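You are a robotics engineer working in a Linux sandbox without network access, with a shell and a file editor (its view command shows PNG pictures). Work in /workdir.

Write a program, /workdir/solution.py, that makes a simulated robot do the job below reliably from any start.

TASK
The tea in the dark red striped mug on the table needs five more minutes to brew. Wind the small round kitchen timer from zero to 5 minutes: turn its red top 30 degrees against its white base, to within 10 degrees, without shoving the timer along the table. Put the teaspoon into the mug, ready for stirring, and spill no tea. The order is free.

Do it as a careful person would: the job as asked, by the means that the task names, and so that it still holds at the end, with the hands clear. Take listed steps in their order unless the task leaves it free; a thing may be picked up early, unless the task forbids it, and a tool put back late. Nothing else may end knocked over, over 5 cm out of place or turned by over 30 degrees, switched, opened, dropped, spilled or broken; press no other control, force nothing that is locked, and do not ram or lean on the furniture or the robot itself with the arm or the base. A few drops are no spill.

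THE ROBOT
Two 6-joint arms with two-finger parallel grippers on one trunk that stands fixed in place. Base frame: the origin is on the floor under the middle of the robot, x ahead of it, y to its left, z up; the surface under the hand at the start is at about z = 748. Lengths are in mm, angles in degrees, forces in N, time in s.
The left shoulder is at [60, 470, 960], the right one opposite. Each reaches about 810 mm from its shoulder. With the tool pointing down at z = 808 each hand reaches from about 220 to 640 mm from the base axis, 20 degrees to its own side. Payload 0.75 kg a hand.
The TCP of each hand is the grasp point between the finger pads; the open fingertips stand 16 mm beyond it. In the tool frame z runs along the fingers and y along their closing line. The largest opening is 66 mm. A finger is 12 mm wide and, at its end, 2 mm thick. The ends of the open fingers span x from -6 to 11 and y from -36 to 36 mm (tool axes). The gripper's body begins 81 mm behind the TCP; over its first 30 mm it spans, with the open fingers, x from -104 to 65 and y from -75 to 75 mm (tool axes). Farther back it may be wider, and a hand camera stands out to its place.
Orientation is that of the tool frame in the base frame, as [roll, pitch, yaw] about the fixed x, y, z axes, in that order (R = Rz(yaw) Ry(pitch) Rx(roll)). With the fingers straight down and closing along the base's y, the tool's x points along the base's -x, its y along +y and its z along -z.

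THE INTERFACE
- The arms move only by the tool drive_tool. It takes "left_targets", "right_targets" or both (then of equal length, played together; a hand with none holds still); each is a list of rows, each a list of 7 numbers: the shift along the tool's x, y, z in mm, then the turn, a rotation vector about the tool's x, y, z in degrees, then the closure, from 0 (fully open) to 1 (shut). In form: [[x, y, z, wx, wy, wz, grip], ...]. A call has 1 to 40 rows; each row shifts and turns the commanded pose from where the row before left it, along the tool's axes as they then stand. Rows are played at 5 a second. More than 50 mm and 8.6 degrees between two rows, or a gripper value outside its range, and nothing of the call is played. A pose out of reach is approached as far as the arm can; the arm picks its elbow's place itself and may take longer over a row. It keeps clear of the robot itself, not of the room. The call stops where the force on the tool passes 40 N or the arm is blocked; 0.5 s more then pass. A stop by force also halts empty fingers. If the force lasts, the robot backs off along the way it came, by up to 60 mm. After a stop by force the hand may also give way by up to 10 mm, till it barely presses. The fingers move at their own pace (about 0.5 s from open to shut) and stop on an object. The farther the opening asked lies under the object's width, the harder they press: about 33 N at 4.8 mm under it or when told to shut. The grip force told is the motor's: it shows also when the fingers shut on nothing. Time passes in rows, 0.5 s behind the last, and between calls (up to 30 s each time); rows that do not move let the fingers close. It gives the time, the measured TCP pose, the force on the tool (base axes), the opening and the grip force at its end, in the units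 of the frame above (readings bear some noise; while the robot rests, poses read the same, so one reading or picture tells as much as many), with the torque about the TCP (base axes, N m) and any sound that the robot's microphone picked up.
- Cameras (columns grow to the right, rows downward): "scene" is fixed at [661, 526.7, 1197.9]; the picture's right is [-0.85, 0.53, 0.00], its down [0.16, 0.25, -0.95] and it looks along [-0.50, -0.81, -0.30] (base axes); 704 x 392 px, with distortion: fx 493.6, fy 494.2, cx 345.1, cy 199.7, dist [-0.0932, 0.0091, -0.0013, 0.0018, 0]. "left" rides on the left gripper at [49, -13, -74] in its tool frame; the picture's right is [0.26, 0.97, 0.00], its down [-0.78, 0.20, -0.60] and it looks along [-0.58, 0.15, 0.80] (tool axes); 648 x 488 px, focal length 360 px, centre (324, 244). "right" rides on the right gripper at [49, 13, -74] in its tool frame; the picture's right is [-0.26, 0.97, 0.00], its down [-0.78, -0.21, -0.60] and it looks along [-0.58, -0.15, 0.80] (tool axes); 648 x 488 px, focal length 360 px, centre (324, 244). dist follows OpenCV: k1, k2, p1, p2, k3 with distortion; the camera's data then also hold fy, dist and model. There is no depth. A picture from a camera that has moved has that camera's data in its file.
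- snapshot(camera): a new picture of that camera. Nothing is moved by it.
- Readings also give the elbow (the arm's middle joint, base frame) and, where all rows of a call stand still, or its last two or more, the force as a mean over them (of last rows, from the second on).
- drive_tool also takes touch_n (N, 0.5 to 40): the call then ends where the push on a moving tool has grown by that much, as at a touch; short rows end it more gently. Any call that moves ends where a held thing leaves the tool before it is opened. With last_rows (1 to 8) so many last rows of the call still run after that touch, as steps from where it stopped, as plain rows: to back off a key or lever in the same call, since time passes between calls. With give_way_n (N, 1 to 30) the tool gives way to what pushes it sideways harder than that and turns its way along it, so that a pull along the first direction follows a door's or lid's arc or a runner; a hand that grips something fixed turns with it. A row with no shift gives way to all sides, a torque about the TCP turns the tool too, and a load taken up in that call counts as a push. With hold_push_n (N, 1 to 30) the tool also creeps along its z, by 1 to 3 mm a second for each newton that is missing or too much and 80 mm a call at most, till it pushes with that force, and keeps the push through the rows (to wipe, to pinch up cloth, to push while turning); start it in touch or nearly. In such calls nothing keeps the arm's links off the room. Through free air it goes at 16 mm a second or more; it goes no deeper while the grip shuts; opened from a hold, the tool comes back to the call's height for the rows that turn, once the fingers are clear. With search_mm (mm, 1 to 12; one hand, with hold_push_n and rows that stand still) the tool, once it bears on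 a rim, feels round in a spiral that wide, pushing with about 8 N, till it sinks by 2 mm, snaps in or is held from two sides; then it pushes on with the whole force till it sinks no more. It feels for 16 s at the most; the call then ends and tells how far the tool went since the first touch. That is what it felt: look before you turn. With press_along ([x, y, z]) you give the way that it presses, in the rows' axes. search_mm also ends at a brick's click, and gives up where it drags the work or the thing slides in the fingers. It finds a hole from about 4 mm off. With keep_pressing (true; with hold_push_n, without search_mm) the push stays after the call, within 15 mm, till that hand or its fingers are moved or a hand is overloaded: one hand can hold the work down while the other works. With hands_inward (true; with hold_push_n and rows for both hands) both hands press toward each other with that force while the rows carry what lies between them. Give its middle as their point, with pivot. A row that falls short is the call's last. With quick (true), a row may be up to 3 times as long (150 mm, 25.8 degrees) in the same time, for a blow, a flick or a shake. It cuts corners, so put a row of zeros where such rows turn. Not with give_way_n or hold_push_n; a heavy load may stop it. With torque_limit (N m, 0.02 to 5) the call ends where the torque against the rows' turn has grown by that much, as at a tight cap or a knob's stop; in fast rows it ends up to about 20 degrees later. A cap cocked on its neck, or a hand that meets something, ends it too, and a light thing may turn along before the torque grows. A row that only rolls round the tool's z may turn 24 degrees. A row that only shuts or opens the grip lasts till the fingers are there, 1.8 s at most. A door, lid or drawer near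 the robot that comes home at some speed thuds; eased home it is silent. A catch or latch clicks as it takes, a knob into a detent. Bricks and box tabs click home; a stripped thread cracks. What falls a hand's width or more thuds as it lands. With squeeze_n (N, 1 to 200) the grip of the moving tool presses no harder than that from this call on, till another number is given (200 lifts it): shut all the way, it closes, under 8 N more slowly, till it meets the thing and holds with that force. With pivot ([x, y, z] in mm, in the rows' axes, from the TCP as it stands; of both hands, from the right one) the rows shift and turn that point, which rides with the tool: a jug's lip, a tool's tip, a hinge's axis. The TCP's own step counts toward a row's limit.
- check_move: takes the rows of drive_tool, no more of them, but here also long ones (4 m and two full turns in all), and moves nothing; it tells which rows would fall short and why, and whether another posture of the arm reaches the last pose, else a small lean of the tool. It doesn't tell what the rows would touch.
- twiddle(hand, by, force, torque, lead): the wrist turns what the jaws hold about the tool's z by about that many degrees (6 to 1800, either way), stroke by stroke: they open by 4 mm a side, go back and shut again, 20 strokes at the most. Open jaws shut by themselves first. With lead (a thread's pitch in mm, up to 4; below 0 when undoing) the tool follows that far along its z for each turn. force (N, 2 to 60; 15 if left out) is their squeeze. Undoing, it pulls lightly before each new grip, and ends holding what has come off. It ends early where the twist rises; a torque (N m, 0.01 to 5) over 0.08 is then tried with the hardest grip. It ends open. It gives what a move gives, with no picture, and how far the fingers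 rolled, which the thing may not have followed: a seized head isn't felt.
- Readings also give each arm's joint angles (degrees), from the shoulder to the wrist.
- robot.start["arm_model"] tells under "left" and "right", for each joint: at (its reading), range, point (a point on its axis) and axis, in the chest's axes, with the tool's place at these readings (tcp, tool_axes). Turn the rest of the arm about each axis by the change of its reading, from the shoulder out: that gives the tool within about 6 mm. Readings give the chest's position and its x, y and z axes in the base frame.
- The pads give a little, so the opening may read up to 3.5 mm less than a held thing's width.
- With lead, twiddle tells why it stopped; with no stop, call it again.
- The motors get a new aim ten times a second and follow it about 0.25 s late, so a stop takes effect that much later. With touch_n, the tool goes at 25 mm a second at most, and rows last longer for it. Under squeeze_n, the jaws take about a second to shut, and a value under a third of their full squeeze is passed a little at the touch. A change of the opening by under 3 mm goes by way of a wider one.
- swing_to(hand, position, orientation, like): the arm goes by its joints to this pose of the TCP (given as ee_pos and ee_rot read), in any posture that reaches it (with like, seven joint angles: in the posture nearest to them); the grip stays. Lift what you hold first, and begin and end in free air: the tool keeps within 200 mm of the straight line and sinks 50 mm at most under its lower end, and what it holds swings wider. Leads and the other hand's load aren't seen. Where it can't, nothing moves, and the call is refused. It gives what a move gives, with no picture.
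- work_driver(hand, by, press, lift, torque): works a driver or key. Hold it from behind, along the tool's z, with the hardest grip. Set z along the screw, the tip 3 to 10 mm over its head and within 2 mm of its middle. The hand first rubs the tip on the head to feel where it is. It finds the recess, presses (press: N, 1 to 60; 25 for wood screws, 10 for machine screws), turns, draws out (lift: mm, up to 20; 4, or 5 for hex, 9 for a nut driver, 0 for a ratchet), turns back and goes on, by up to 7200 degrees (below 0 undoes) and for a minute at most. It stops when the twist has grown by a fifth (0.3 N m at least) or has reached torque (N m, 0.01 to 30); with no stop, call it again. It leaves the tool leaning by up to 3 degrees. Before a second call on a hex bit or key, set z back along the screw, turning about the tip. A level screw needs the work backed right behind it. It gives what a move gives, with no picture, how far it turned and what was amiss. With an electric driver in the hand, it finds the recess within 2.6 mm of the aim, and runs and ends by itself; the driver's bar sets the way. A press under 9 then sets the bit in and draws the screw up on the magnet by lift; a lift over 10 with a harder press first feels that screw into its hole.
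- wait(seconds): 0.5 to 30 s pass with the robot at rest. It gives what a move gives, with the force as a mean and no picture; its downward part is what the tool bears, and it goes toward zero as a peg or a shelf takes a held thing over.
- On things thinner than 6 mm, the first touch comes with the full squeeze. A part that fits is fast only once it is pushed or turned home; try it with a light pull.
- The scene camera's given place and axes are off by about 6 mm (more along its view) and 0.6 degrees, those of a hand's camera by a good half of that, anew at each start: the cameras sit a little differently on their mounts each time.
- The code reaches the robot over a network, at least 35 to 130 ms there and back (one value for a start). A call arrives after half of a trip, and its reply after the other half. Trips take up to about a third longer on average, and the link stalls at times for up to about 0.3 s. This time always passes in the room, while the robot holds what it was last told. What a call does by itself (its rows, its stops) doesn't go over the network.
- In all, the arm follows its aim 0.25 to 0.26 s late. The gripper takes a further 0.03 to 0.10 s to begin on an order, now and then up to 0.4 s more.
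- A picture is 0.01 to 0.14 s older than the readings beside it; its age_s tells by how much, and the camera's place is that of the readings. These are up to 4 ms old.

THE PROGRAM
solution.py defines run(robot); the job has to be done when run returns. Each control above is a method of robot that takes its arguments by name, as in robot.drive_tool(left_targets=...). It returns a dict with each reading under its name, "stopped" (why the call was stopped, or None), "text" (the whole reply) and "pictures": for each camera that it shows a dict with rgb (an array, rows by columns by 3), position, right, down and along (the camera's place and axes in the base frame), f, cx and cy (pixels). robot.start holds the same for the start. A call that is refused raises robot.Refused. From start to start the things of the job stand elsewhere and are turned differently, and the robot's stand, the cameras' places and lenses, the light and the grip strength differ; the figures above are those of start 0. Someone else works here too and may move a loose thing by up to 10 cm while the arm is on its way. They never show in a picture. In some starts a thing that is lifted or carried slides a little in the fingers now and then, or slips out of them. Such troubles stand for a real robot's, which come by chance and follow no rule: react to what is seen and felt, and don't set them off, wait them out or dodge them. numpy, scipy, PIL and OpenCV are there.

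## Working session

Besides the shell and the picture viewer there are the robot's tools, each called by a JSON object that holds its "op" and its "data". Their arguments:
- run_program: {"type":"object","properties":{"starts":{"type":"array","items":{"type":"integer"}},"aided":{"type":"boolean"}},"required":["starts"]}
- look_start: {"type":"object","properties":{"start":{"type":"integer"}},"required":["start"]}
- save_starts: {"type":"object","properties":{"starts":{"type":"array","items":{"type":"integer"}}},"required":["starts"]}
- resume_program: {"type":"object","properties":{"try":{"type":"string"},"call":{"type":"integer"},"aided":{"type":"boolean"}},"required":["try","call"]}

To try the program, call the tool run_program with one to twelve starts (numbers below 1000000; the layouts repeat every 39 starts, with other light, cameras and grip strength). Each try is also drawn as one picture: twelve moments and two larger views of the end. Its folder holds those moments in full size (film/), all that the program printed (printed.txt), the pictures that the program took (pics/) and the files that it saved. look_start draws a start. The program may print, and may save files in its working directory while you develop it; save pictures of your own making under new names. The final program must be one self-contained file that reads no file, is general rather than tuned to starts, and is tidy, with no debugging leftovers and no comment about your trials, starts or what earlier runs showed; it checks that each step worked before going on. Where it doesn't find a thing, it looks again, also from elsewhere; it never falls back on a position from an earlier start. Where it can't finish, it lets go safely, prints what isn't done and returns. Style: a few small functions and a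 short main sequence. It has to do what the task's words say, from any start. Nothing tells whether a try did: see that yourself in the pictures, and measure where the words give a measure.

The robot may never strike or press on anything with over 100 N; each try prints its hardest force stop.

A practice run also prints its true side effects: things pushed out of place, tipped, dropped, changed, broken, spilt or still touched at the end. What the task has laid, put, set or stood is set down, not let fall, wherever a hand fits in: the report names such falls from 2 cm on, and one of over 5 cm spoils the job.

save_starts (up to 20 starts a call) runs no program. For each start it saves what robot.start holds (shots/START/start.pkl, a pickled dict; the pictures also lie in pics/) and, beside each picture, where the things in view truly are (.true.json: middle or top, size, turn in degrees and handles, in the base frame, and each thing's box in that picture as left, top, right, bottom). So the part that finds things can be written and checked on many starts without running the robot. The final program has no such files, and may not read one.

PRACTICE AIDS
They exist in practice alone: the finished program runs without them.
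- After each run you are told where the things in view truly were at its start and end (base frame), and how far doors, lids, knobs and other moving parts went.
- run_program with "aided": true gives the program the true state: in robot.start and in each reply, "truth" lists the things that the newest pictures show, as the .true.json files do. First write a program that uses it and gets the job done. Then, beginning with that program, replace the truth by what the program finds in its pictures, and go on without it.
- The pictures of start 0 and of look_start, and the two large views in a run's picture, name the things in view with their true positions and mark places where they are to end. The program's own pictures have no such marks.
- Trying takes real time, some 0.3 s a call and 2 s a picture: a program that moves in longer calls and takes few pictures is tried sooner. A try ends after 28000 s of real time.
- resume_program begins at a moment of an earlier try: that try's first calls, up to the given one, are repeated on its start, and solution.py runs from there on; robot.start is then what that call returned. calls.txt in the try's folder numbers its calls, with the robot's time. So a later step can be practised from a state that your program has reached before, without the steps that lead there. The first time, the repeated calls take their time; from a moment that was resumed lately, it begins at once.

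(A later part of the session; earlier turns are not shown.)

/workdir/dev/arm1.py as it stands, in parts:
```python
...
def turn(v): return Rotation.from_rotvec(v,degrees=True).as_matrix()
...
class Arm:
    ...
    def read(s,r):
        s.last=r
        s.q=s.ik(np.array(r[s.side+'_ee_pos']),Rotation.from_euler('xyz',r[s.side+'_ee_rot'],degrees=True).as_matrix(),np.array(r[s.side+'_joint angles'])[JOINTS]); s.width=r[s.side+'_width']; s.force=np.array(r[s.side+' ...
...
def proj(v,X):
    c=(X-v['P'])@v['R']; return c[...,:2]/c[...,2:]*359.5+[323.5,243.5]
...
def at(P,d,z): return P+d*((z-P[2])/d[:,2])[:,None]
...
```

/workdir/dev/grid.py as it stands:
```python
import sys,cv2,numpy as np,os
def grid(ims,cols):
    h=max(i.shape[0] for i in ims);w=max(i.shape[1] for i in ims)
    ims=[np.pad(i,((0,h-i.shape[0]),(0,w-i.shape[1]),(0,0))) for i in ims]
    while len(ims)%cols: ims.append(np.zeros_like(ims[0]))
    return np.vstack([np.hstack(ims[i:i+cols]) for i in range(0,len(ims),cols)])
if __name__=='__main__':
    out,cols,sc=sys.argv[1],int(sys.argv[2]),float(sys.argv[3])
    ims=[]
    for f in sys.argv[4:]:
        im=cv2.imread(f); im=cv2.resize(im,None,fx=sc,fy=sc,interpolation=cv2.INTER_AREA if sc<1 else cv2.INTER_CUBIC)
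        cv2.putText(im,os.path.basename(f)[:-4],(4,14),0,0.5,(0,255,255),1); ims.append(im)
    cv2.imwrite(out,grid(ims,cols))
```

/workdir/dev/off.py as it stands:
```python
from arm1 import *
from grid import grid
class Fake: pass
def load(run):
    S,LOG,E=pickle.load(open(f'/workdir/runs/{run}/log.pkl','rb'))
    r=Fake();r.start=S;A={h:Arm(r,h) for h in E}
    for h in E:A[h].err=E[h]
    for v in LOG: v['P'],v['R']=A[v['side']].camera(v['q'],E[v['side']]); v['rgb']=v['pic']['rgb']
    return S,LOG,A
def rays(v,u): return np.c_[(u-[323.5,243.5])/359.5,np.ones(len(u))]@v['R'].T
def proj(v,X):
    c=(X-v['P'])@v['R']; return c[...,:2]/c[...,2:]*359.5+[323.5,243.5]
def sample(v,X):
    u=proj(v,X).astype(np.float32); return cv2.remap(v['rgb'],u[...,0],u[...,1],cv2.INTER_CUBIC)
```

```bash
cd /workdir; for f in runs/009_start*/log.txt; do echo $f; grep -v '^\[' $f | sed 's/  */ /g; s/\.0,/,/g'; done
```

```text
runs/009_start3/log.txt
left [-0. -0.25 -0.34 1.72 1.78 -4.42 -0.04 0.07 -0.09 -2.96 2.37 4.07] 1148 669 [-0.47 -0.13 -0.39 -0.14] 1.499443627
tilt 15.936887356954 -38.878852441283044
dial [547.23 65.55 803.82]
dial [547.21 64.99 803.69]
hover G-d [-1.29 1.29 29.6 ] w 66.1 F [ 1.3 -2. 5.5] lead [-0.04 -0.23 -0.37 -0.31 -0.22 -0.02] dial 0.0 [556, 70, 796.0] -103.0 0 t 34.4
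z22 G-d [-1.31 1.43 18.72] w 66.1 F [-11.9 11.5 3.7] lead [ 0.15 -0.39 -0.39 -0.27 -0.42 -0.29] dial 0.0 [556, 70, 796.0] -103.0 0 t 35.6
z16 G-d [-0.07 -0.28 14.67] w 66.1 F [ 3. -2.5 5.3] lead [ 0.13 -0.46 -0.23 -0.2 -0.25 0.24] dial 0.0 [556, 70, 796.0] -103.0 0 t 36.5
dial [547.14 64.77 803.47]
z9 G-d [ 0.76 -1.12 11.24] w 66.1 F [ 3.9 -3.6 5.8] lead [-0.09 -0.17 -0.3 -0.14 -0.01 0.38] dial 0.0 [556, 70, 796.0] -103.0 0 t 37.7
z3 G-d [ 1.08 -0.1 4.25] w 66.1 F [ 3.2 -4.4 4.5] lead [-0.13 -0.39 -0.06 -0.16 -0.17 0.08] dial 0.0 [556, 70, 796.0] -103.0 0 t 38.9
z-3 G-d [-0.05 0.31 -2.31] w 66.1 F [-5.5 4.7 4.9] lead [ 0.04 -0.5 0.11 0.12 -0.64 -0.1 ] dial 0.0 [556, 70, 796.0] -103.0 0 t 39.9
dial [547.5 64.47 802.56]
shut G-d [-0.01 -0.1 -3.82] w 60.3 F [ 14.1 -13.1 7.7] lead [ 0.04 -0.55 -0.11 0.05 -0.23 0. ] dial 0.0 [557, 70, 796.0] -103.0 0 t 41.2
press G-d [ 2.68 -2.16 -3.89] w 60.3 F [ 12.7 -11.5 11.1] lead [ 0.04 -0.63 -0.12 0.15 0.82 -0.05] dial 3.6 [559, 68, 796.0] -99.0 0 t 42.6
turn1 G-d [ 3.74 -2.38 -3.92] w 60.3 F [ 17.3 -16.7 10.9] lead [ 0.97 0.24 -1.95 -3.03 2.93 11.68] dial 12.2 [560, 68, 796.0] -101.0 0 t 44.0
turn2 G-d [ 4.01 -2.61 -3.86] w 60.3 F [-7.2 6.9 7. ] lead [ 1.84 0.47 -2.46 -6.28 3.52 23.41] dial 21.0 [560, 67, 796.0] -102.0 0 t 45.4
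turn3 G-d [ 3.7 -2.51 -3.71] w 60.3 F [-21. 16.4 6.4] lead [ 2.82 0.24 -2. -9.93 2.9 35.85] dial 31.2 [560, 67, 796.0] -101.0 0 t 46.9
unpress G-d [ 1.78 -1.18 -3.75] w 60.3 F [-11.9 9.9 3.5] lead [ 2.84 0.33 -2.07 -10.02 2.25 35.92] dial 34.3 [558, 68, 796.0] -98.0 0 t 48.2
open G-d [ 0.18 -1.27 -3.99] w 65.8 F [-2.7 1.1 2.2] lead [ 0.07 -0.55 -0.31 -0.06 0.13 -0.16] dial 34.0 [557, 68, 796.0] -99.0 0 t 49.2
up G-d [-2.38 0.54 31.17] w 65.8 F [-0.7 1.5 -9. ] lead [ 0.06 -3.22 -0.82 -0.25 0.08 0.43] dial 33.8 [557, 68, 796.0] -98.0 0 t 51.5
dial [548.32 64. 803.81]
end G-d [-31.01 25.84 38.24] w 65.8 F [ 20.3 -16. -3.6] lead [ 0.16 -2.89 -0.38 0.03 0.27 0.08] dial 33.7 [557, 68, 796.0] -98.0 0 t 52.9
runs/009_start5/log.txt
left [ 0. -0.47 -0.7 3.09 1.36 1.82 0.35 -0.02 -0.24 0.82 -2.91 0.48] 766 418 [-0.32 -0.15 0.11 -0.17] 1.041795698
tilt 0.0 -48.080065027649006
dial [387.35 90.35 803.83]
dial [387.44 90.01 804.21]
hover G-d [-0.91 -0.35 29.13] w 65.8 F [ 2.7 -1.8 6. ] lead [ 0.02 -0.49 0.06 -0.13 -0.16 -0.12] dial 0.0 [394, 98, 796.0] -102.0 0 t 34.0
z22 G-d [ 0.02 -0.08 21.7 ] w 65.8 F [ 2.1 -2.5 4.9] lead [-0.08 -0.46 0.2 -0. -0.37 -0.02] dial 0.0 [394, 98, 796.0] -102.0 0 t 35.1
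z16 G-d [-0.04 -0.41 15.98] w 65.8 F [ 2.2 -3.1 4.9] lead [ 0.06 -0.42 0.14 -0.06 -0.23 -0.15] dial 0.0 [394, 98, 796.0] -102.0 0 t 36.1
dial [387.58 90.05 804.18]
z9 G-d [ 0.12 -0.56 8.75] w 65.8 F [ 2.5 -3. 5.7] lead [ 0.1 -0.39 0.04 -0.12 0.02 0.35] dial 0.0 [394, 98, 796.0] -102.0 0 t 37.2
z3 G-d [-0.59 -0.07 3.03] w 65.8 F [ 2.5 -3.1 5.3] lead [ 0.08 -0.26 -0.17 -0.12 0.11 0.3 ] dial 0.0 [394, 98, 796.0] -102.0 0 t 38.2
z-3 G-d [-1.88 1.65 -4.05] w 65.8 F [-10.2 12.1 2.7] lead [ 0.08 -0.39 -0.57 -0.07 -0.42 0.26] dial 0.0 [394, 98, 796.0] -102.0 0 t 39.2
dial [387.44 90.04 804.44]
shut G-d [-1.04 0.55 -3.98] w 60.9 F [-4.6 6. 4. ] lead [ 0.04 -0.44 -0.44 0.01 -0.21 0.07] dial 1.1 [395, 98, 796.0] -100.0 0 t 40.4
press G-d [ 1.3 -1.48 -3.74] w 60.9 F [-5.1 6.8 12.8] lead [ 0.05 -0.44 -0.38 0.12 0.53 -0.01] dial 4.2 [397, 96, 796.0] -97.0 0 t 41.7
turn1 G-d [ 1.91 -1.99 -4.05] w 60.9 F [-8.2 10.5 13.4] lead [-0. -0.55 -0.24 0.17 0.62 9.32] dial 15.0 [398, 95, 796.0] -96.0 0 t 43.1
turn2 G-d [ 2.29 -1.84 -4.04] w 60.9 F [-0.4 1.6 14.1] lead [-0.01 -0.59 -0.17 0.14 0.56 19.34] dial 25.0 [398, 95, 796.0] -96.0 0 t 44.5
turn3 G-d [ 2.74 -1.78 -4.04] w 60.9 F [-7.6 10.3 12.2] lead [ 0. -0.57 -0.21 0.07 0.66 29.39] dial 34.9 [398, 95, 796.0] -96.0 0 t 45.9
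unpress G-d [ 2.32 -1.45 -3.93] w 60.9 F [-0.7 1.8 2. ] lead [-0.03 -0.58 -0.16 0.13 0.44 29.54] dial 35.0 [397, 95, 796.0] -96.0 0 t 47.2
open G-d [ 1.9 -1.2 -4.14] w 65.9 F [ 1.6 -0.7 2.7] lead [ 0.14 -0.64 -0.07 0.07 0.25 -0.15] dial 34.9 [397, 95, 796.0] -96.0 0 t 48.1
up G-d [ 0.37 -1.05 40.5 ] w 65.9 F [-0.4 0.7 -7.3] lead [ 0.06 -2.81 -0.31 0.01 -0.26 -0.11] dial 34.6 [397, 95, 796.0] -96.0 0 t 50.4
dial [390.36 87.51 804.15]
end G-d [-26.83 28.19 45.86] w 65.9 F [ 8. -12.8 -3.6] lead [ 0.03 -2.53 0.47 -0.34 -0.56 0.59] dial 34.5 [397, 95, 796.0] -96.0 0 t 52.0
runs/009_start8/log.txt
right [ 0. -0.01 0. 0.82 -0.86 -4.35 -0.06 -0.01 0.05 8.1 0.87 -3.99] 557 268 [-0.81 -0.05 0.25 -0.28] 0.946341814
tilt 16.258230616585177 44.80332607808421
dial [514.02 -19.31 799.54]
dial [515.21 -18.66 799.15]
hover G-d [-1.74 -0.97 32.8 ] w 66.3 F [2.2 2.9 5.8] lead [-0.26 -0.05 -0.55 0.21 -0.2 -0.44] dial 0.0 [513, -20, 796.0] -15.0 0 t 35.2
z22 G-d [ 0.07 0.14 22.32] w 66.3 F [-18.6 -16.5 2.6] lead [-0.19 -0.3 -0.87 -0.01 -0.25 -0.5 ] dial 0.0 [513, -20, 796.0] -15.0 0 t 36.5
z16 G-d [-0.11 -0.44 12.09] w 66.3 F [-22.7 -21.6 -0.3] lead [ 0.16 -0.82 -0.01 -0.18 -0.38 -0.14] dial 0.0 [513, -20, 796.0] -15.0 0 t 37.5
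dial [515.15 -18.82 799.13]
z9 G-d [-1.02 0.39 8.5 ] w 66.3 F [5.5 4.5 1.2] lead [ 0.19 -1.27 -0.17 -0.02 -0.42 0.16] dial 0.0 [513, -20, 796.0] -15.0 0 t 38.4
z3 G-d [-1.92 -0.26 1.59] w 66.3 F [-19.9 -18.7 2. ] lead [-0.05 -0.63 -0.24 -0.28 -0.67 -0.16] dial 0.0 [513, -20, 796.0] -15.0 0 t 39.3
z-3 G-d [ 0.55 -0.65 -2.5 ] w 66.3 F [-14.7 -11.1 4. ] lead [-0.19 -0.67 0.06 -0.14 -0.81 0.2 ] dial 0.0 [513, -20, 796.0] -15.0 0 t 40.3
dial [514.88 -19.28 799.06]
shut G-d [ 2. 0.18 -2.69] w 60.9 F [-5.6 -4.3 3.7] lead [-0.19 -0.76 0.12 -0.05 -0.35 -0.11] dial 1.5 [516, -21, 796.0] -16.0 0 t 42.1
press G-d [ 3.72 1.96 -3.35] w 60.9 F [15.5 15.1 11.8] lead [-0.18 -0.58 -0.54 -0.17 1.03 -0.12] dial 5.2 [517, -19, 796.0] -12.0 0 t 43.4
turn1 G-d [ 4.02 1.91 -3.26] w 60.9 F [-18.7 -17.2 5.5] lead [ -1.02 -0.16 -1.34 2.96 1.87 -11.52] dial 14.8 [518, -19, 796.0] -12.0 0 t 44.8
turn2 G-d [ 4.3 2.18 -2.92] w 60.9 F [-18.2 -17.9 5.5] lead [ -1.98 -0.61 -0.32 6.5 1.07 -23.63] dial 24.6 [518, -19, 796.0] -12.0 0 t 46.2
turn3 G-d [ 4.31 1.57 -2.8 ] w 60.9 F [1.5 1.2 9.9] lead [ -2.82 -1.35 1.21 9.66 -0.47 -35.16] dial 34.4 [518, -20, 796.0] -12.0 0 t 47.7
unpress G-d [ 2.85 0.11 -3.14] w 60.9 F [-12.6 -12.7 1.4] lead [ -2.9 -1.37 1.29 9.89 -1.15 -35.72] dial 34.6 [516, -21, 796.0] -13.0 0 t 49.1
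open G-d [ 2.43 0.02 -3.44] w 66.0 F [2.9 3.2 2.2] lead [-0.05 -0.32 -0.87 -0.3 0.67 0.04] dial 34.4 [516, -21, 796.0] -13.0 0 t 49.9
up G-d [ 0.86 -0.93 32.62] w 66.0 F [ 5. 5.7 -7.4] lead [-0.06 -3.22 -0.36 0. 0.06 0.09] dial 34.2 [516, -21, 796.0] -13.0 0 t 52.1
dial [517.06 -20.28 799. ]
end G-d [-26.44 -27.5 40.38] w 66.0 F [17.1 18.9 -3.7] lead [-0.18 -3.28 0.79 0.11 -1.02 -0.22] dial 34.1 [516, -21, 796.0] -13.0 0 t 53.5
```

```bash
cd /workdir/dev
cat > vis.py <<'E'
from scipy.optimize import minimize
from scipy.ndimage import map_coordinates
TABLE=748.
def ring(*radii):
    a=np.radians(np.arange(0,360,5)); return np.vstack([np.c_[r*np.cos(a),r*np.sin(a),0*a] for r in radii])
def spoon_points(lo,hi,fracs,extra=0):
    s=np.arange(lo,hi,1.5)
    w=np.interp(s,[0,3,12,45,80,87,97,111,122,131,135],[1.5,4,5.5,4,2.3,3,10,13,11,6,1]); z=np.interp(s,[0,78,95,135],[1.5,7,5,5])
    return np.vstack([np.c_[s,f*(w+extra),z] for f in fracs])
END=np.array([[-2.5,y,1.5] for y in np.linspace(-3,3,12)])
SHAPES={'spoon':(0,[('grey',spoon_points(1,86,(-.75,0,.75))),('grey',spoon_points(88,135,(-.85,-.4,.4,.85))),('wood',np.vstack([spoon_points(0,86,(-1,1),2),END])),('wood',np.vstack([spoon_points(88,136,(-1,1),2.5),END+[140,0,3]]))]),
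 'mug':(94,[('red',ring(37)),('white',ring(31,33)),('not red',ring(42))]),
 'timer':(52,[('red',ring(8,18,25,28)),('red',ring(28)),('not red',ring(34,37))])}
def finger_mask(arm,width):
    own=dict(P=arm.mount[0]+arm.err[9:],R=turn(arm.err[6:9])@arm.mount[1]); m=np.ones((488,648),np.float32)
    for sg in(-1,1):
        X=np.array([[x,sg*(width/2+y),z] for xs,ys,z in[((-2.5,9.5),(-.6,3),16.5),((-19,27),(-.6,19),-32),((-28,33),(-.6,60),-48)] for x in xs for y in ys])
        cv2.fillConvexPoly(m,cv2.convexHull(proj(own,X).astype(np.int32)),0)
    return m
def features(v,arm):
    r,g,b=np.moveaxis(cv2.GaussianBlur(v['rgb'],(0,0),.7).astype(np.float32)+4,2,0)
    sat=np.clip((r-b)/(r+b),0,1); valid=finger_mask(arm,v['width'])
    local=cv2.medianBlur((255*np.where(valid>0,sat,np.median(sat[valid>0]))).astype(np.uint8),101)/255+.01
    grey=np.clip((.85-sat/local)/.25,0,1)*(local>.15); red=np.clip(((r-g)/(r+g)-.8*np.maximum(g-b,0)/(g+b)-.05)/.12,0,1)
    white=np.clip((.32-abs(r-b)/(r+b))/.08,0,1)*np.clip((g-45)/20,0,1)*(1-red)
    v['f']={k:(x*valid).astype(np.float32) for k,x in {'grey':grey,'wood':1-grey,'red':red,'not red':1-red,'white':white,'valid':valid}.items()}
def scan(v,name):
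    z,parts=SHAPES[name]; step=2.
    X=np.stack(np.meshgrid(np.arange(170,720,step),np.arange(-560,460,step),[TABLE+z+3*(z==0)]),-1)[:,:,0]
    u=proj(v,X).astype(np.float32); u[(X-v['P'])@v['R'][:,2]<30]=-9
    top={k:cv2.remap(v['f'][k],u,None,cv2.INTER_LINEAR) for k in {'valid'}|{k for k,_ in parts}}
    best=(0,None)
    for a in range(0,360,3) if name=='spoon' else [0]:
        sc=1
        for k,P in parts:
            c=np.round((P@turn([0,0,a]).T)[:,:2]/step).astype(int); lo=np.minimum(c.min(0),0); K=np.zeros((np.maximum(c.max(0),0)-lo+1)[::-1],np.float32)
            np.add.at(K,(c[:,1]-lo[1],c[:,0]-lo[0]),1/len(c))
            f=lambda im:cv2.filter2D(im,-1,K,anchor=tuple(map(int,-lo)),borderType=cv2.BORDER_CONSTANT)
            sc=sc*f(top[k])
        if sc.max()>best[0]: best=(sc.max(),np.r_[X.reshape(-1,3)[sc.argmax()][:2],TABLE+z,a])
    return best
def score(v,name,x,need=.7,parts=None):
    sc=1;R=turn([0,0,x[3]])
    for k,P in parts or SHAPES[name][1]:
        u=proj(v,P@R.T+x[:3]).T[::-1]
        sc*=map_coordinates(v['f'][k],u,order=1).mean()/max(map_coordinates(v['f']['valid'],u,order=1).mean(),need)
    return sc
def refine(V,name,x,**kw):
    r=minimize(lambda y:-np.mean([score(v,name,y,**kw) for v in V])+((y[2]-x[2])/40)**2,x,method='Nelder-Mead',options=dict(initial_simplex=np.vstack([x,x+2*np.eye(4)]),xatol=.1,fatol=1e-3))
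    return -r.fun,r.x
E
cat > tv.py <<'E'
from off import *
import sys
exec(open('vis.py').read())
S,LOG,A=load(sys.argv[1]);ims=[];t0=time.time()
for v in LOG[eval(sys.argv[2])]:
    features(v,A[v['side']]); im=(v['rgb'][:,:,::-1]+(1-v['f']['valid'][...,None])*[50,0,0]).clip(0,255).astype(np.uint8).copy()
    for i,name in enumerate(SHAPES):
        s0,x=scan(v,name)
        if x is None: continue
        s,x=refine([v],name,x)
        cv2.putText(im,f'{name} {s0:.2f} {s:.2f} {x.round().astype(int)}',(5,400+28*i),0,.85,(0,255,255),2)
        if s>.15:
          for k,P in SHAPES[name][1][2:]:
            for u in proj(v,P@turn([0,0,x[3]]).T+x[:3]): cv2.circle(im,tuple(map(int,u)),2,(0,255,0),-1)
    ims.append(cv2.resize(im,None,fx=.48,fy=.48,interpolation=cv2.INTER_AREA))
cv2.imwrite('g.png',grid(ims,5));print((time.time()-t0)/len(ims))
E
python3 tv.py 007_start0 'slice(0,20)'
```

```text
3.3176027178764342
```

View /workdir/dev/g.png

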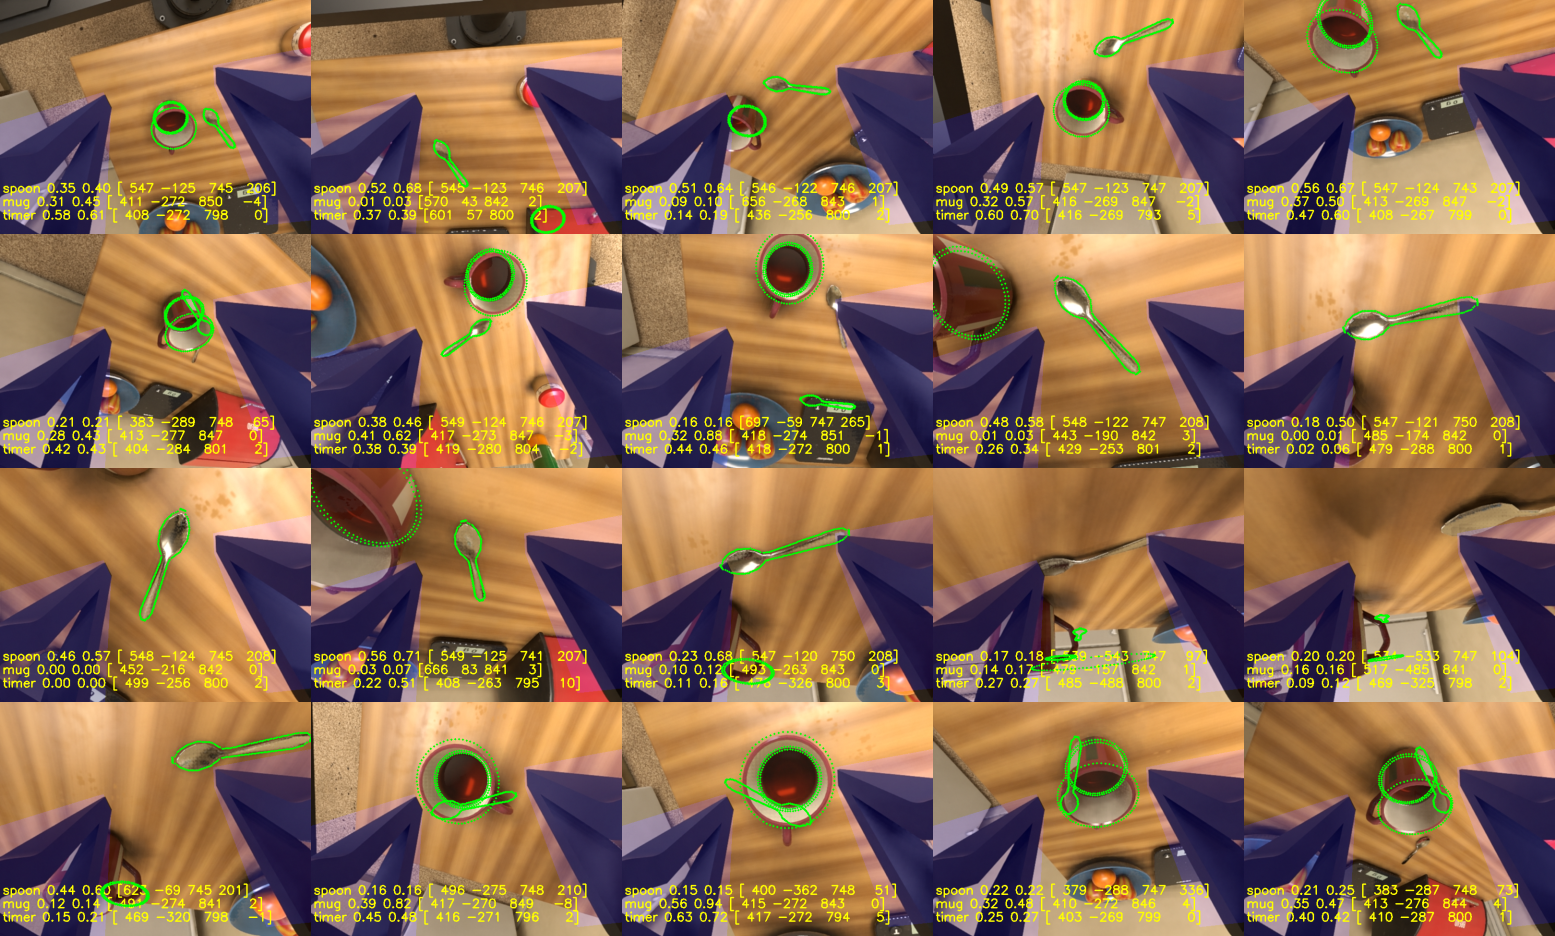

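```bash
cd /workdir && ls && ls dev runs && cat dev/arm1.py
```

```text
dev
pics
runs
shots
solution.py
start0
dev:
a1.py
arm0.py
arm1.py
g.png
g2.png
grid.py
kin.py
m0.png
m1.png
m2.png
m3.png
m4.png
mont.py
off.py
plot.py
sfm.py
sfm2.py
t1.py
tab.py
tips.py
tv.py
vis.py

runs:
002_start0
003_start0
003_start1
003_start2
004_start0
004_start1
004_start2
005_start0
005_start16
005_start5
006_start0
007_start0
008_start3
008_start5
009_start3
009_start5
009_start8
import itertools, pickle, time
import cv2
import numpy as np
from scipy.optimize import least_squares
from scipy.spatial.transform import Rotation
np.set_printoptions(precision=2,suppress=True,linewidth=200)
JOINTS=[0,1,3,4,5,6]
EDGES=np.array([[.11,-.3,0,.1,.15,.15],[-.11,-2.2,-.7,-.1,-.2,-.15]])
LOG=[]
def say(*a):
    with open('log.txt','a') as f: print(*a,file=f)
def turn(v): return Rotation.from_rotvec(v,degrees=True).as_matrix()
def rotvec(R): return Rotation.from_matrix(R).as_rotvec(degrees=True)
def attitude(heading,tilt): return turn([0,0,heading])@turn([0,180-tilt,0])
def axes(c): return Rotation.from_matrix(np.array([c['right'],c['down'],c['along']]).T).as_matrix()
class Arm:
    def __init__(s,robot,side):
        s.robot,s.side=robot,side; s.sign=1 if side=='left' else -1
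        m=robot.start['arm_model'][side]; c=np.array(robot.start['chest position'])
        s.at=np.array(m['at'])[JOINTS]; s.axis=np.array(m['axis'])[JOINTS]; s.pt=np.array(m['point'])[JOINTS]+c
        s.tcp=np.array(m['tcp'])+c; s.R0=Rotation.from_matrix(np.array(m['tool_axes']).T).as_matrix(); s.rng=np.array(m['range'])[JOINTS]
        s.edges=EDGES.copy(); s.grip=0.; s.err=np.zeros(12)
        s.read(robot.start); s.aim=s.q
        c=robot.start['pictures'][side]; p,R=s.pose()
        s.mount=R.T@(c['position']-p),R.T@axes(c)
    def read(s,r):
        s.last=r
        s.q=s.ik(np.array(r[s.side+'_ee_pos']),Rotation.from_euler('xyz',r[s.side+'_ee_rot'],degrees=True).as_matrix(),np.array(r[s.side+'_joint angles'])[JOINTS]); s.width=r[s.side+'_width']; s.force=np.array(r[s.side+'_wrist_force'])
    def sync(s):
        q=s.q
        s.read(s.robot.swing_to(hand=s.side,position=s.last[s.side+'_ee_pos'],orientation=s.last[s.side+'_ee_rot'],like=s.last[s.side+'_joint angles'])); s.aim=q
    def pose(s): return s.fk(s.q+s.err[:6])[:2]
    def camera(s,q,err):
        p,R,_=s.fk(q+err[:6]); return p+R@(s.mount[0]+err[9:]),R@turn(err[6:9])@s.mount[1]
    def fk(s,q):
        R=np.eye(3);t=np.zeros(3);A=[];P=[]
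        for a,p,r in zip(s.axis,s.pt,turn(s.axis*(q-s.at)[:,None])):
            A.append(R@a);P.append(R@p+t)
            t=t+R@(p-r@p);R=R@r
        p=R@s.tcp+t;A=np.array(A)
        return p,R@s.R0,np.vstack([np.radians(np.cross(A,p-np.array(P)).T),A.T])
    def ik(s,p,R,q):
        for i in range(40):
            p0,R0,Jm=s.fk(q)
            e=np.r_[p-p0,rotvec(R@R0.T)]
            if abs(e).max()<1e-2:return q
            d=np.linalg.solve(Jm,e); q=q+d*min(1,20/abs(d).max())
        return None
    def solve(s,p,R):
        d=p-s.pt[0]
        q=s.ik(p,R,np.array([-s.sign*np.degrees(np.arctan2(d[1],d[0])),10,90,0,80,0.]))
        if q is None: return None
        if q[4]<0: q=q*[1,1,1,1,-1,1]+[0,0,0,180,0,180]
        q=(q-s.err[:6]+180)%360-180
        if (q>s.rng[:,0]+[3,3,18,3,120,3]).all() and (q<s.rng[:,1]-3).all(): return q
    def drive(s,rows,**kw):
        r=s.robot.drive_tool(**{s.side+'_targets':[[float(x) for x in row] for row in rows]},**kw)
        s.read(r)
        x=[k for k in r if k not in s.robot.start and 'allow' not in k and 'mean' not in k]
        if r['stopped'] or x: say('   !!',r['stopped'],{k:r[k] for k in x})
        return r
    def play(s,path,hold=1,free=True,**kw):
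        rows=[];q0=q=s.q;a=s.fk(s.aim); lead=s.aim-q
        for q2 in path:
            d=q2-q; q=q2
            lead=lead+np.clip(np.where(d>0,*s.edges)-lead,-5*abs(d),5*abs(d))
            lead=np.clip(lead,s.edges[1]-.3,s.edges[0]+.3)
            s.aim=q+lead; b=s.fk(s.aim)
            rows.append([*(a[1].T@(b[0]-a[0])),*rotvec(a[1].T@b[1]),s.grip]); a=b
        rows+=[[0]*6+[s.grip]]*hold
        for i in range(0,len(rows),40): r=s.drive(rows[i:i+40],**kw)
        if free:
            for k,sg in enumerate((1,-1)):
                m=(sg*d>0.05)&(sg*(s.q-q0)>.15)
                s.edges[k]+=m*.5*(np.clip(s.aim-s.q,EDGES[k]-.7,EDGES[k]+.7)-s.edges[k])
            with open('leads.txt','a') as f: print(s.sign,len(path),*np.round(np.r_[s.q,d,s.q-q0,s.aim-s.q],2),file=f)
        return r
    def swing(s,q,**kw):
        F=[s.fk(x) for x in np.linspace(s.q,q,11)]
        n=max(max(np.linalg.norm(b[0]-a[0])/30,np.linalg.norm(rotvec(a[1].T@b[1]))/6.5) for a,b in zip(F,F[1:]))
        return s.play(np.linspace(s.q,q,int(10*n)+2)[1:],**kw)
    def line(s,p,R,step=20,ang=5,**kw):
        p0,R0=s.pose(); rv=rotvec(R@R0.T)
        n=int(max(np.linalg.norm(p-p0)/step,np.linalg.norm(rv)/ang))+1
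        q=s.q+s.err[:6];path=[]
        for f in np.arange(1,n+1)/n:
            q=s.ik(p0+f*(p-p0),turn(f*rv)@R0,q); path.append(q-s.err[:6])
        return s.play(path,**kw)
    def go(s,p,R,**kw):
        q=s.solve(np.array(p,float),R)
        if q is None: say('no ik',p); return False
        s.swing(q,**kw); return True
    def jaws(s,w,**kw):
        s.grip=float(np.clip(1-w/66,0,1)); return s.drive([[0]*6+[s.grip]],**kw)
    def snap(s,tag=''):
        r=s.robot.snapshot(camera=s.side); c=r['pictures'][s.side]
        R=axes(c)@s.mount[1].T
        v=dict(tag=tag,side=s.side,q=s.ik(c['position']-R@s.mount[0],R,s.q),width=s.width,pic=c,truth=r.get('truth'))
        v['P'],v['R']=s.camera(v['q'],s.err); v['rgb']=c['rgb']; LOG.append(v); return v
def truth(r): return {t['name']:t for t in r['truth']}
def matches(V):
    sift=cv2.SIFT_create(1500,contrastThreshold=0.012);F=[]
    for v in V:
        c=v['pic'];k,d=sift.detectAndCompute(cv2.cvtColor(c['rgb'],cv2.COLOR_RGB2GRAY),None)
        u=np.array([x.pt for x in k]); F.append((np.c_[(u-[c['cx']-.5,c['cy']-.5])/c['f'],np.ones(len(u))],np.sqrt(d/d.sum(1)[:,None])))
    M=[]
    for i,j in itertools.combinations(range(len(V)),2):
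        m=[a for a,b in cv2.BFMatcher().knnMatch(F[i][1],F[j][1],k=2) if a.distance<0.75*b.distance]
        M+=[(i,j,*F[i][0][x.queryIdx],*F[j][0][x.trainIdx]) for x in m]
    M=np.array(M); return M[np.linalg.norm(M[:,2:4]-M[:,5:7],axis=1)>0.01]
PRI=np.array([.01,.5,.5,3,3,3,.3,.3,.3,2.5,2.5,2.5])
def calibrate(arm,V,M=None):
    if M is None: M=matches(V)
    I,Jx,A,B=M[:,0].astype(int),M[:,1].astype(int),M[:,2:5],M[:,5:8]
    def res(x):
        P,R=map(np.array,zip(*[arm.camera(v['q'],x) for v in V]))
        a=np.einsum('nij,nj->ni',R[I],A);b=np.einsum('nij,nj->ni',R[Jx],B);t=P[Jx]-P[I]
        na=np.cross(t,a);nb=np.cross(t,b)
        return 360*(na*b).sum(1)/np.sqrt((na**2).sum(1)+(nb**2).sum(1))
    red=np.median([v['pic']['rgb'][...,0] for v in V],0).astype(np.uint8)
    own=dict(P=arm.mount[0],R=arm.mount[1],rgb=red); tips=[]
    for sg in(-1,1):
        X=np.stack(np.meshgrid(np.arange(-8,24,.1),sg*np.arange(18,48,.1),[16.]),-1)[:,:,0]
        dark=cv2.threshold(sample(own,X),0,1,cv2.THRESH_BINARY_INV|cv2.THRESH_OTSU)[1]>0
        c=X[dark][np.argmax(X[dark]@[1,-sg,0])]; tips.append(proj(own,c))
    def tipres(x): return (proj(dict(P=arm.mount[0]+x[9:],R=turn(x[6:9])@arm.mount[1]),np.array([[8.2,-33.2,16],[8.2,33.2,16]]))-tips).ravel()
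    x=np.zeros(12)
    for sc in (20,10,5,2,1,.7,.5,.5):
        w=1/sc/(1+(res(x)/(2*sc))**2)
        x=least_squares(lambda x:np.r_[w*res(x),tipres(x)*3,x/PRI],x,x_scale=PRI,max_nfev=3).x
    e=abs(res(x)); arm.err=x
    return x,len(M),(e<1).sum(),tipres(x)
SURVEY=[(300,300,1060,0,-15),(300,120,1030,-10,-20),(400,120,1010,40,0),(430,220,1010,70,-10),(380,220,1010,0,20),(330,420,1010,-45,5),(450,300,1020,-90,-10),(460,300,1010,-20,-15)]
def survey(a):
    V=[]
    for x,y,z,h,t in SURVEY:
        if a.go([x,a.sign*y,z],attitude(a.sign*h,t)): V.append(a.snap('survey'))
    t=time.process_time(); say(a.side,*calibrate(a,V),time.process_time()-t)
    for v in V: v['P'],v['R']=a.camera(v['q'],a.err)
    return V
def park(a): a.go([300,a.sign*470,1080],attitude(0,0))

def rays(v,u): return np.c_[(u-[323.5,243.5])/359.5,np.ones(len(u))]@v['R'].T
def proj(v,X):
    c=(X-v['P'])@v['R']; return c[...,:2]/c[...,2:]*359.5+[323.5,243.5]
def sample(v,X):
    u=proj(v,X).astype(np.float32); return cv2.remap(v['rgb'],u[...,0],u[...,1],cv2.INTER_CUBIC)
def at(P,d,z): return P+d*((z-P[2])/d[:,2])[:,None]
DOME=[(30.6,0),(28.1,6.3),(23.9,8.6),(19.4,10.5)]
def find_dial(v,near):
    im=v['rgb'].astype(float); m=((im[...,0]>2.0*im[...,1])&(im[...,0]>70)).astype(np.uint8)
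    m=cv2.morphologyEx(m,cv2.MORPH_OPEN,np.ones((3,3)))
    X=np.stack(np.meshgrid(*[np.arange(-160,161,2.)]*2,[0]),-1)[:,:,0]+[*near[:2],801]
    rr=np.hypot(*np.mgrid[-40:41:2,-40:41:2]); k=(rr<29)/(rr<29).sum(); o=(rr>33)&(rr<40)
    sc=cv2.filter2D(sample(dict(v,rgb=m.astype(np.float32)),X),-1,k-o/o.sum())
    if sc.max()<.6: return None
    x=X.reshape(-1,3)[sc.argmax()]-[0,0,3]
    d=rays(v,np.concatenate(cv2.findContours(m,cv2.RETR_LIST,cv2.CHAIN_APPROX_NONE)[0])[:,0].astype(float))
    f=lambda x:np.min([np.linalg.norm(at(v['P'],d,x[2]+z)[:,:2]-x[:2],axis=1)-r for r,z in DOME],0)
    d=d[abs(f(x))<5]
    return least_squares(f,x,loss='cauchy',f_scale=.4).x
```

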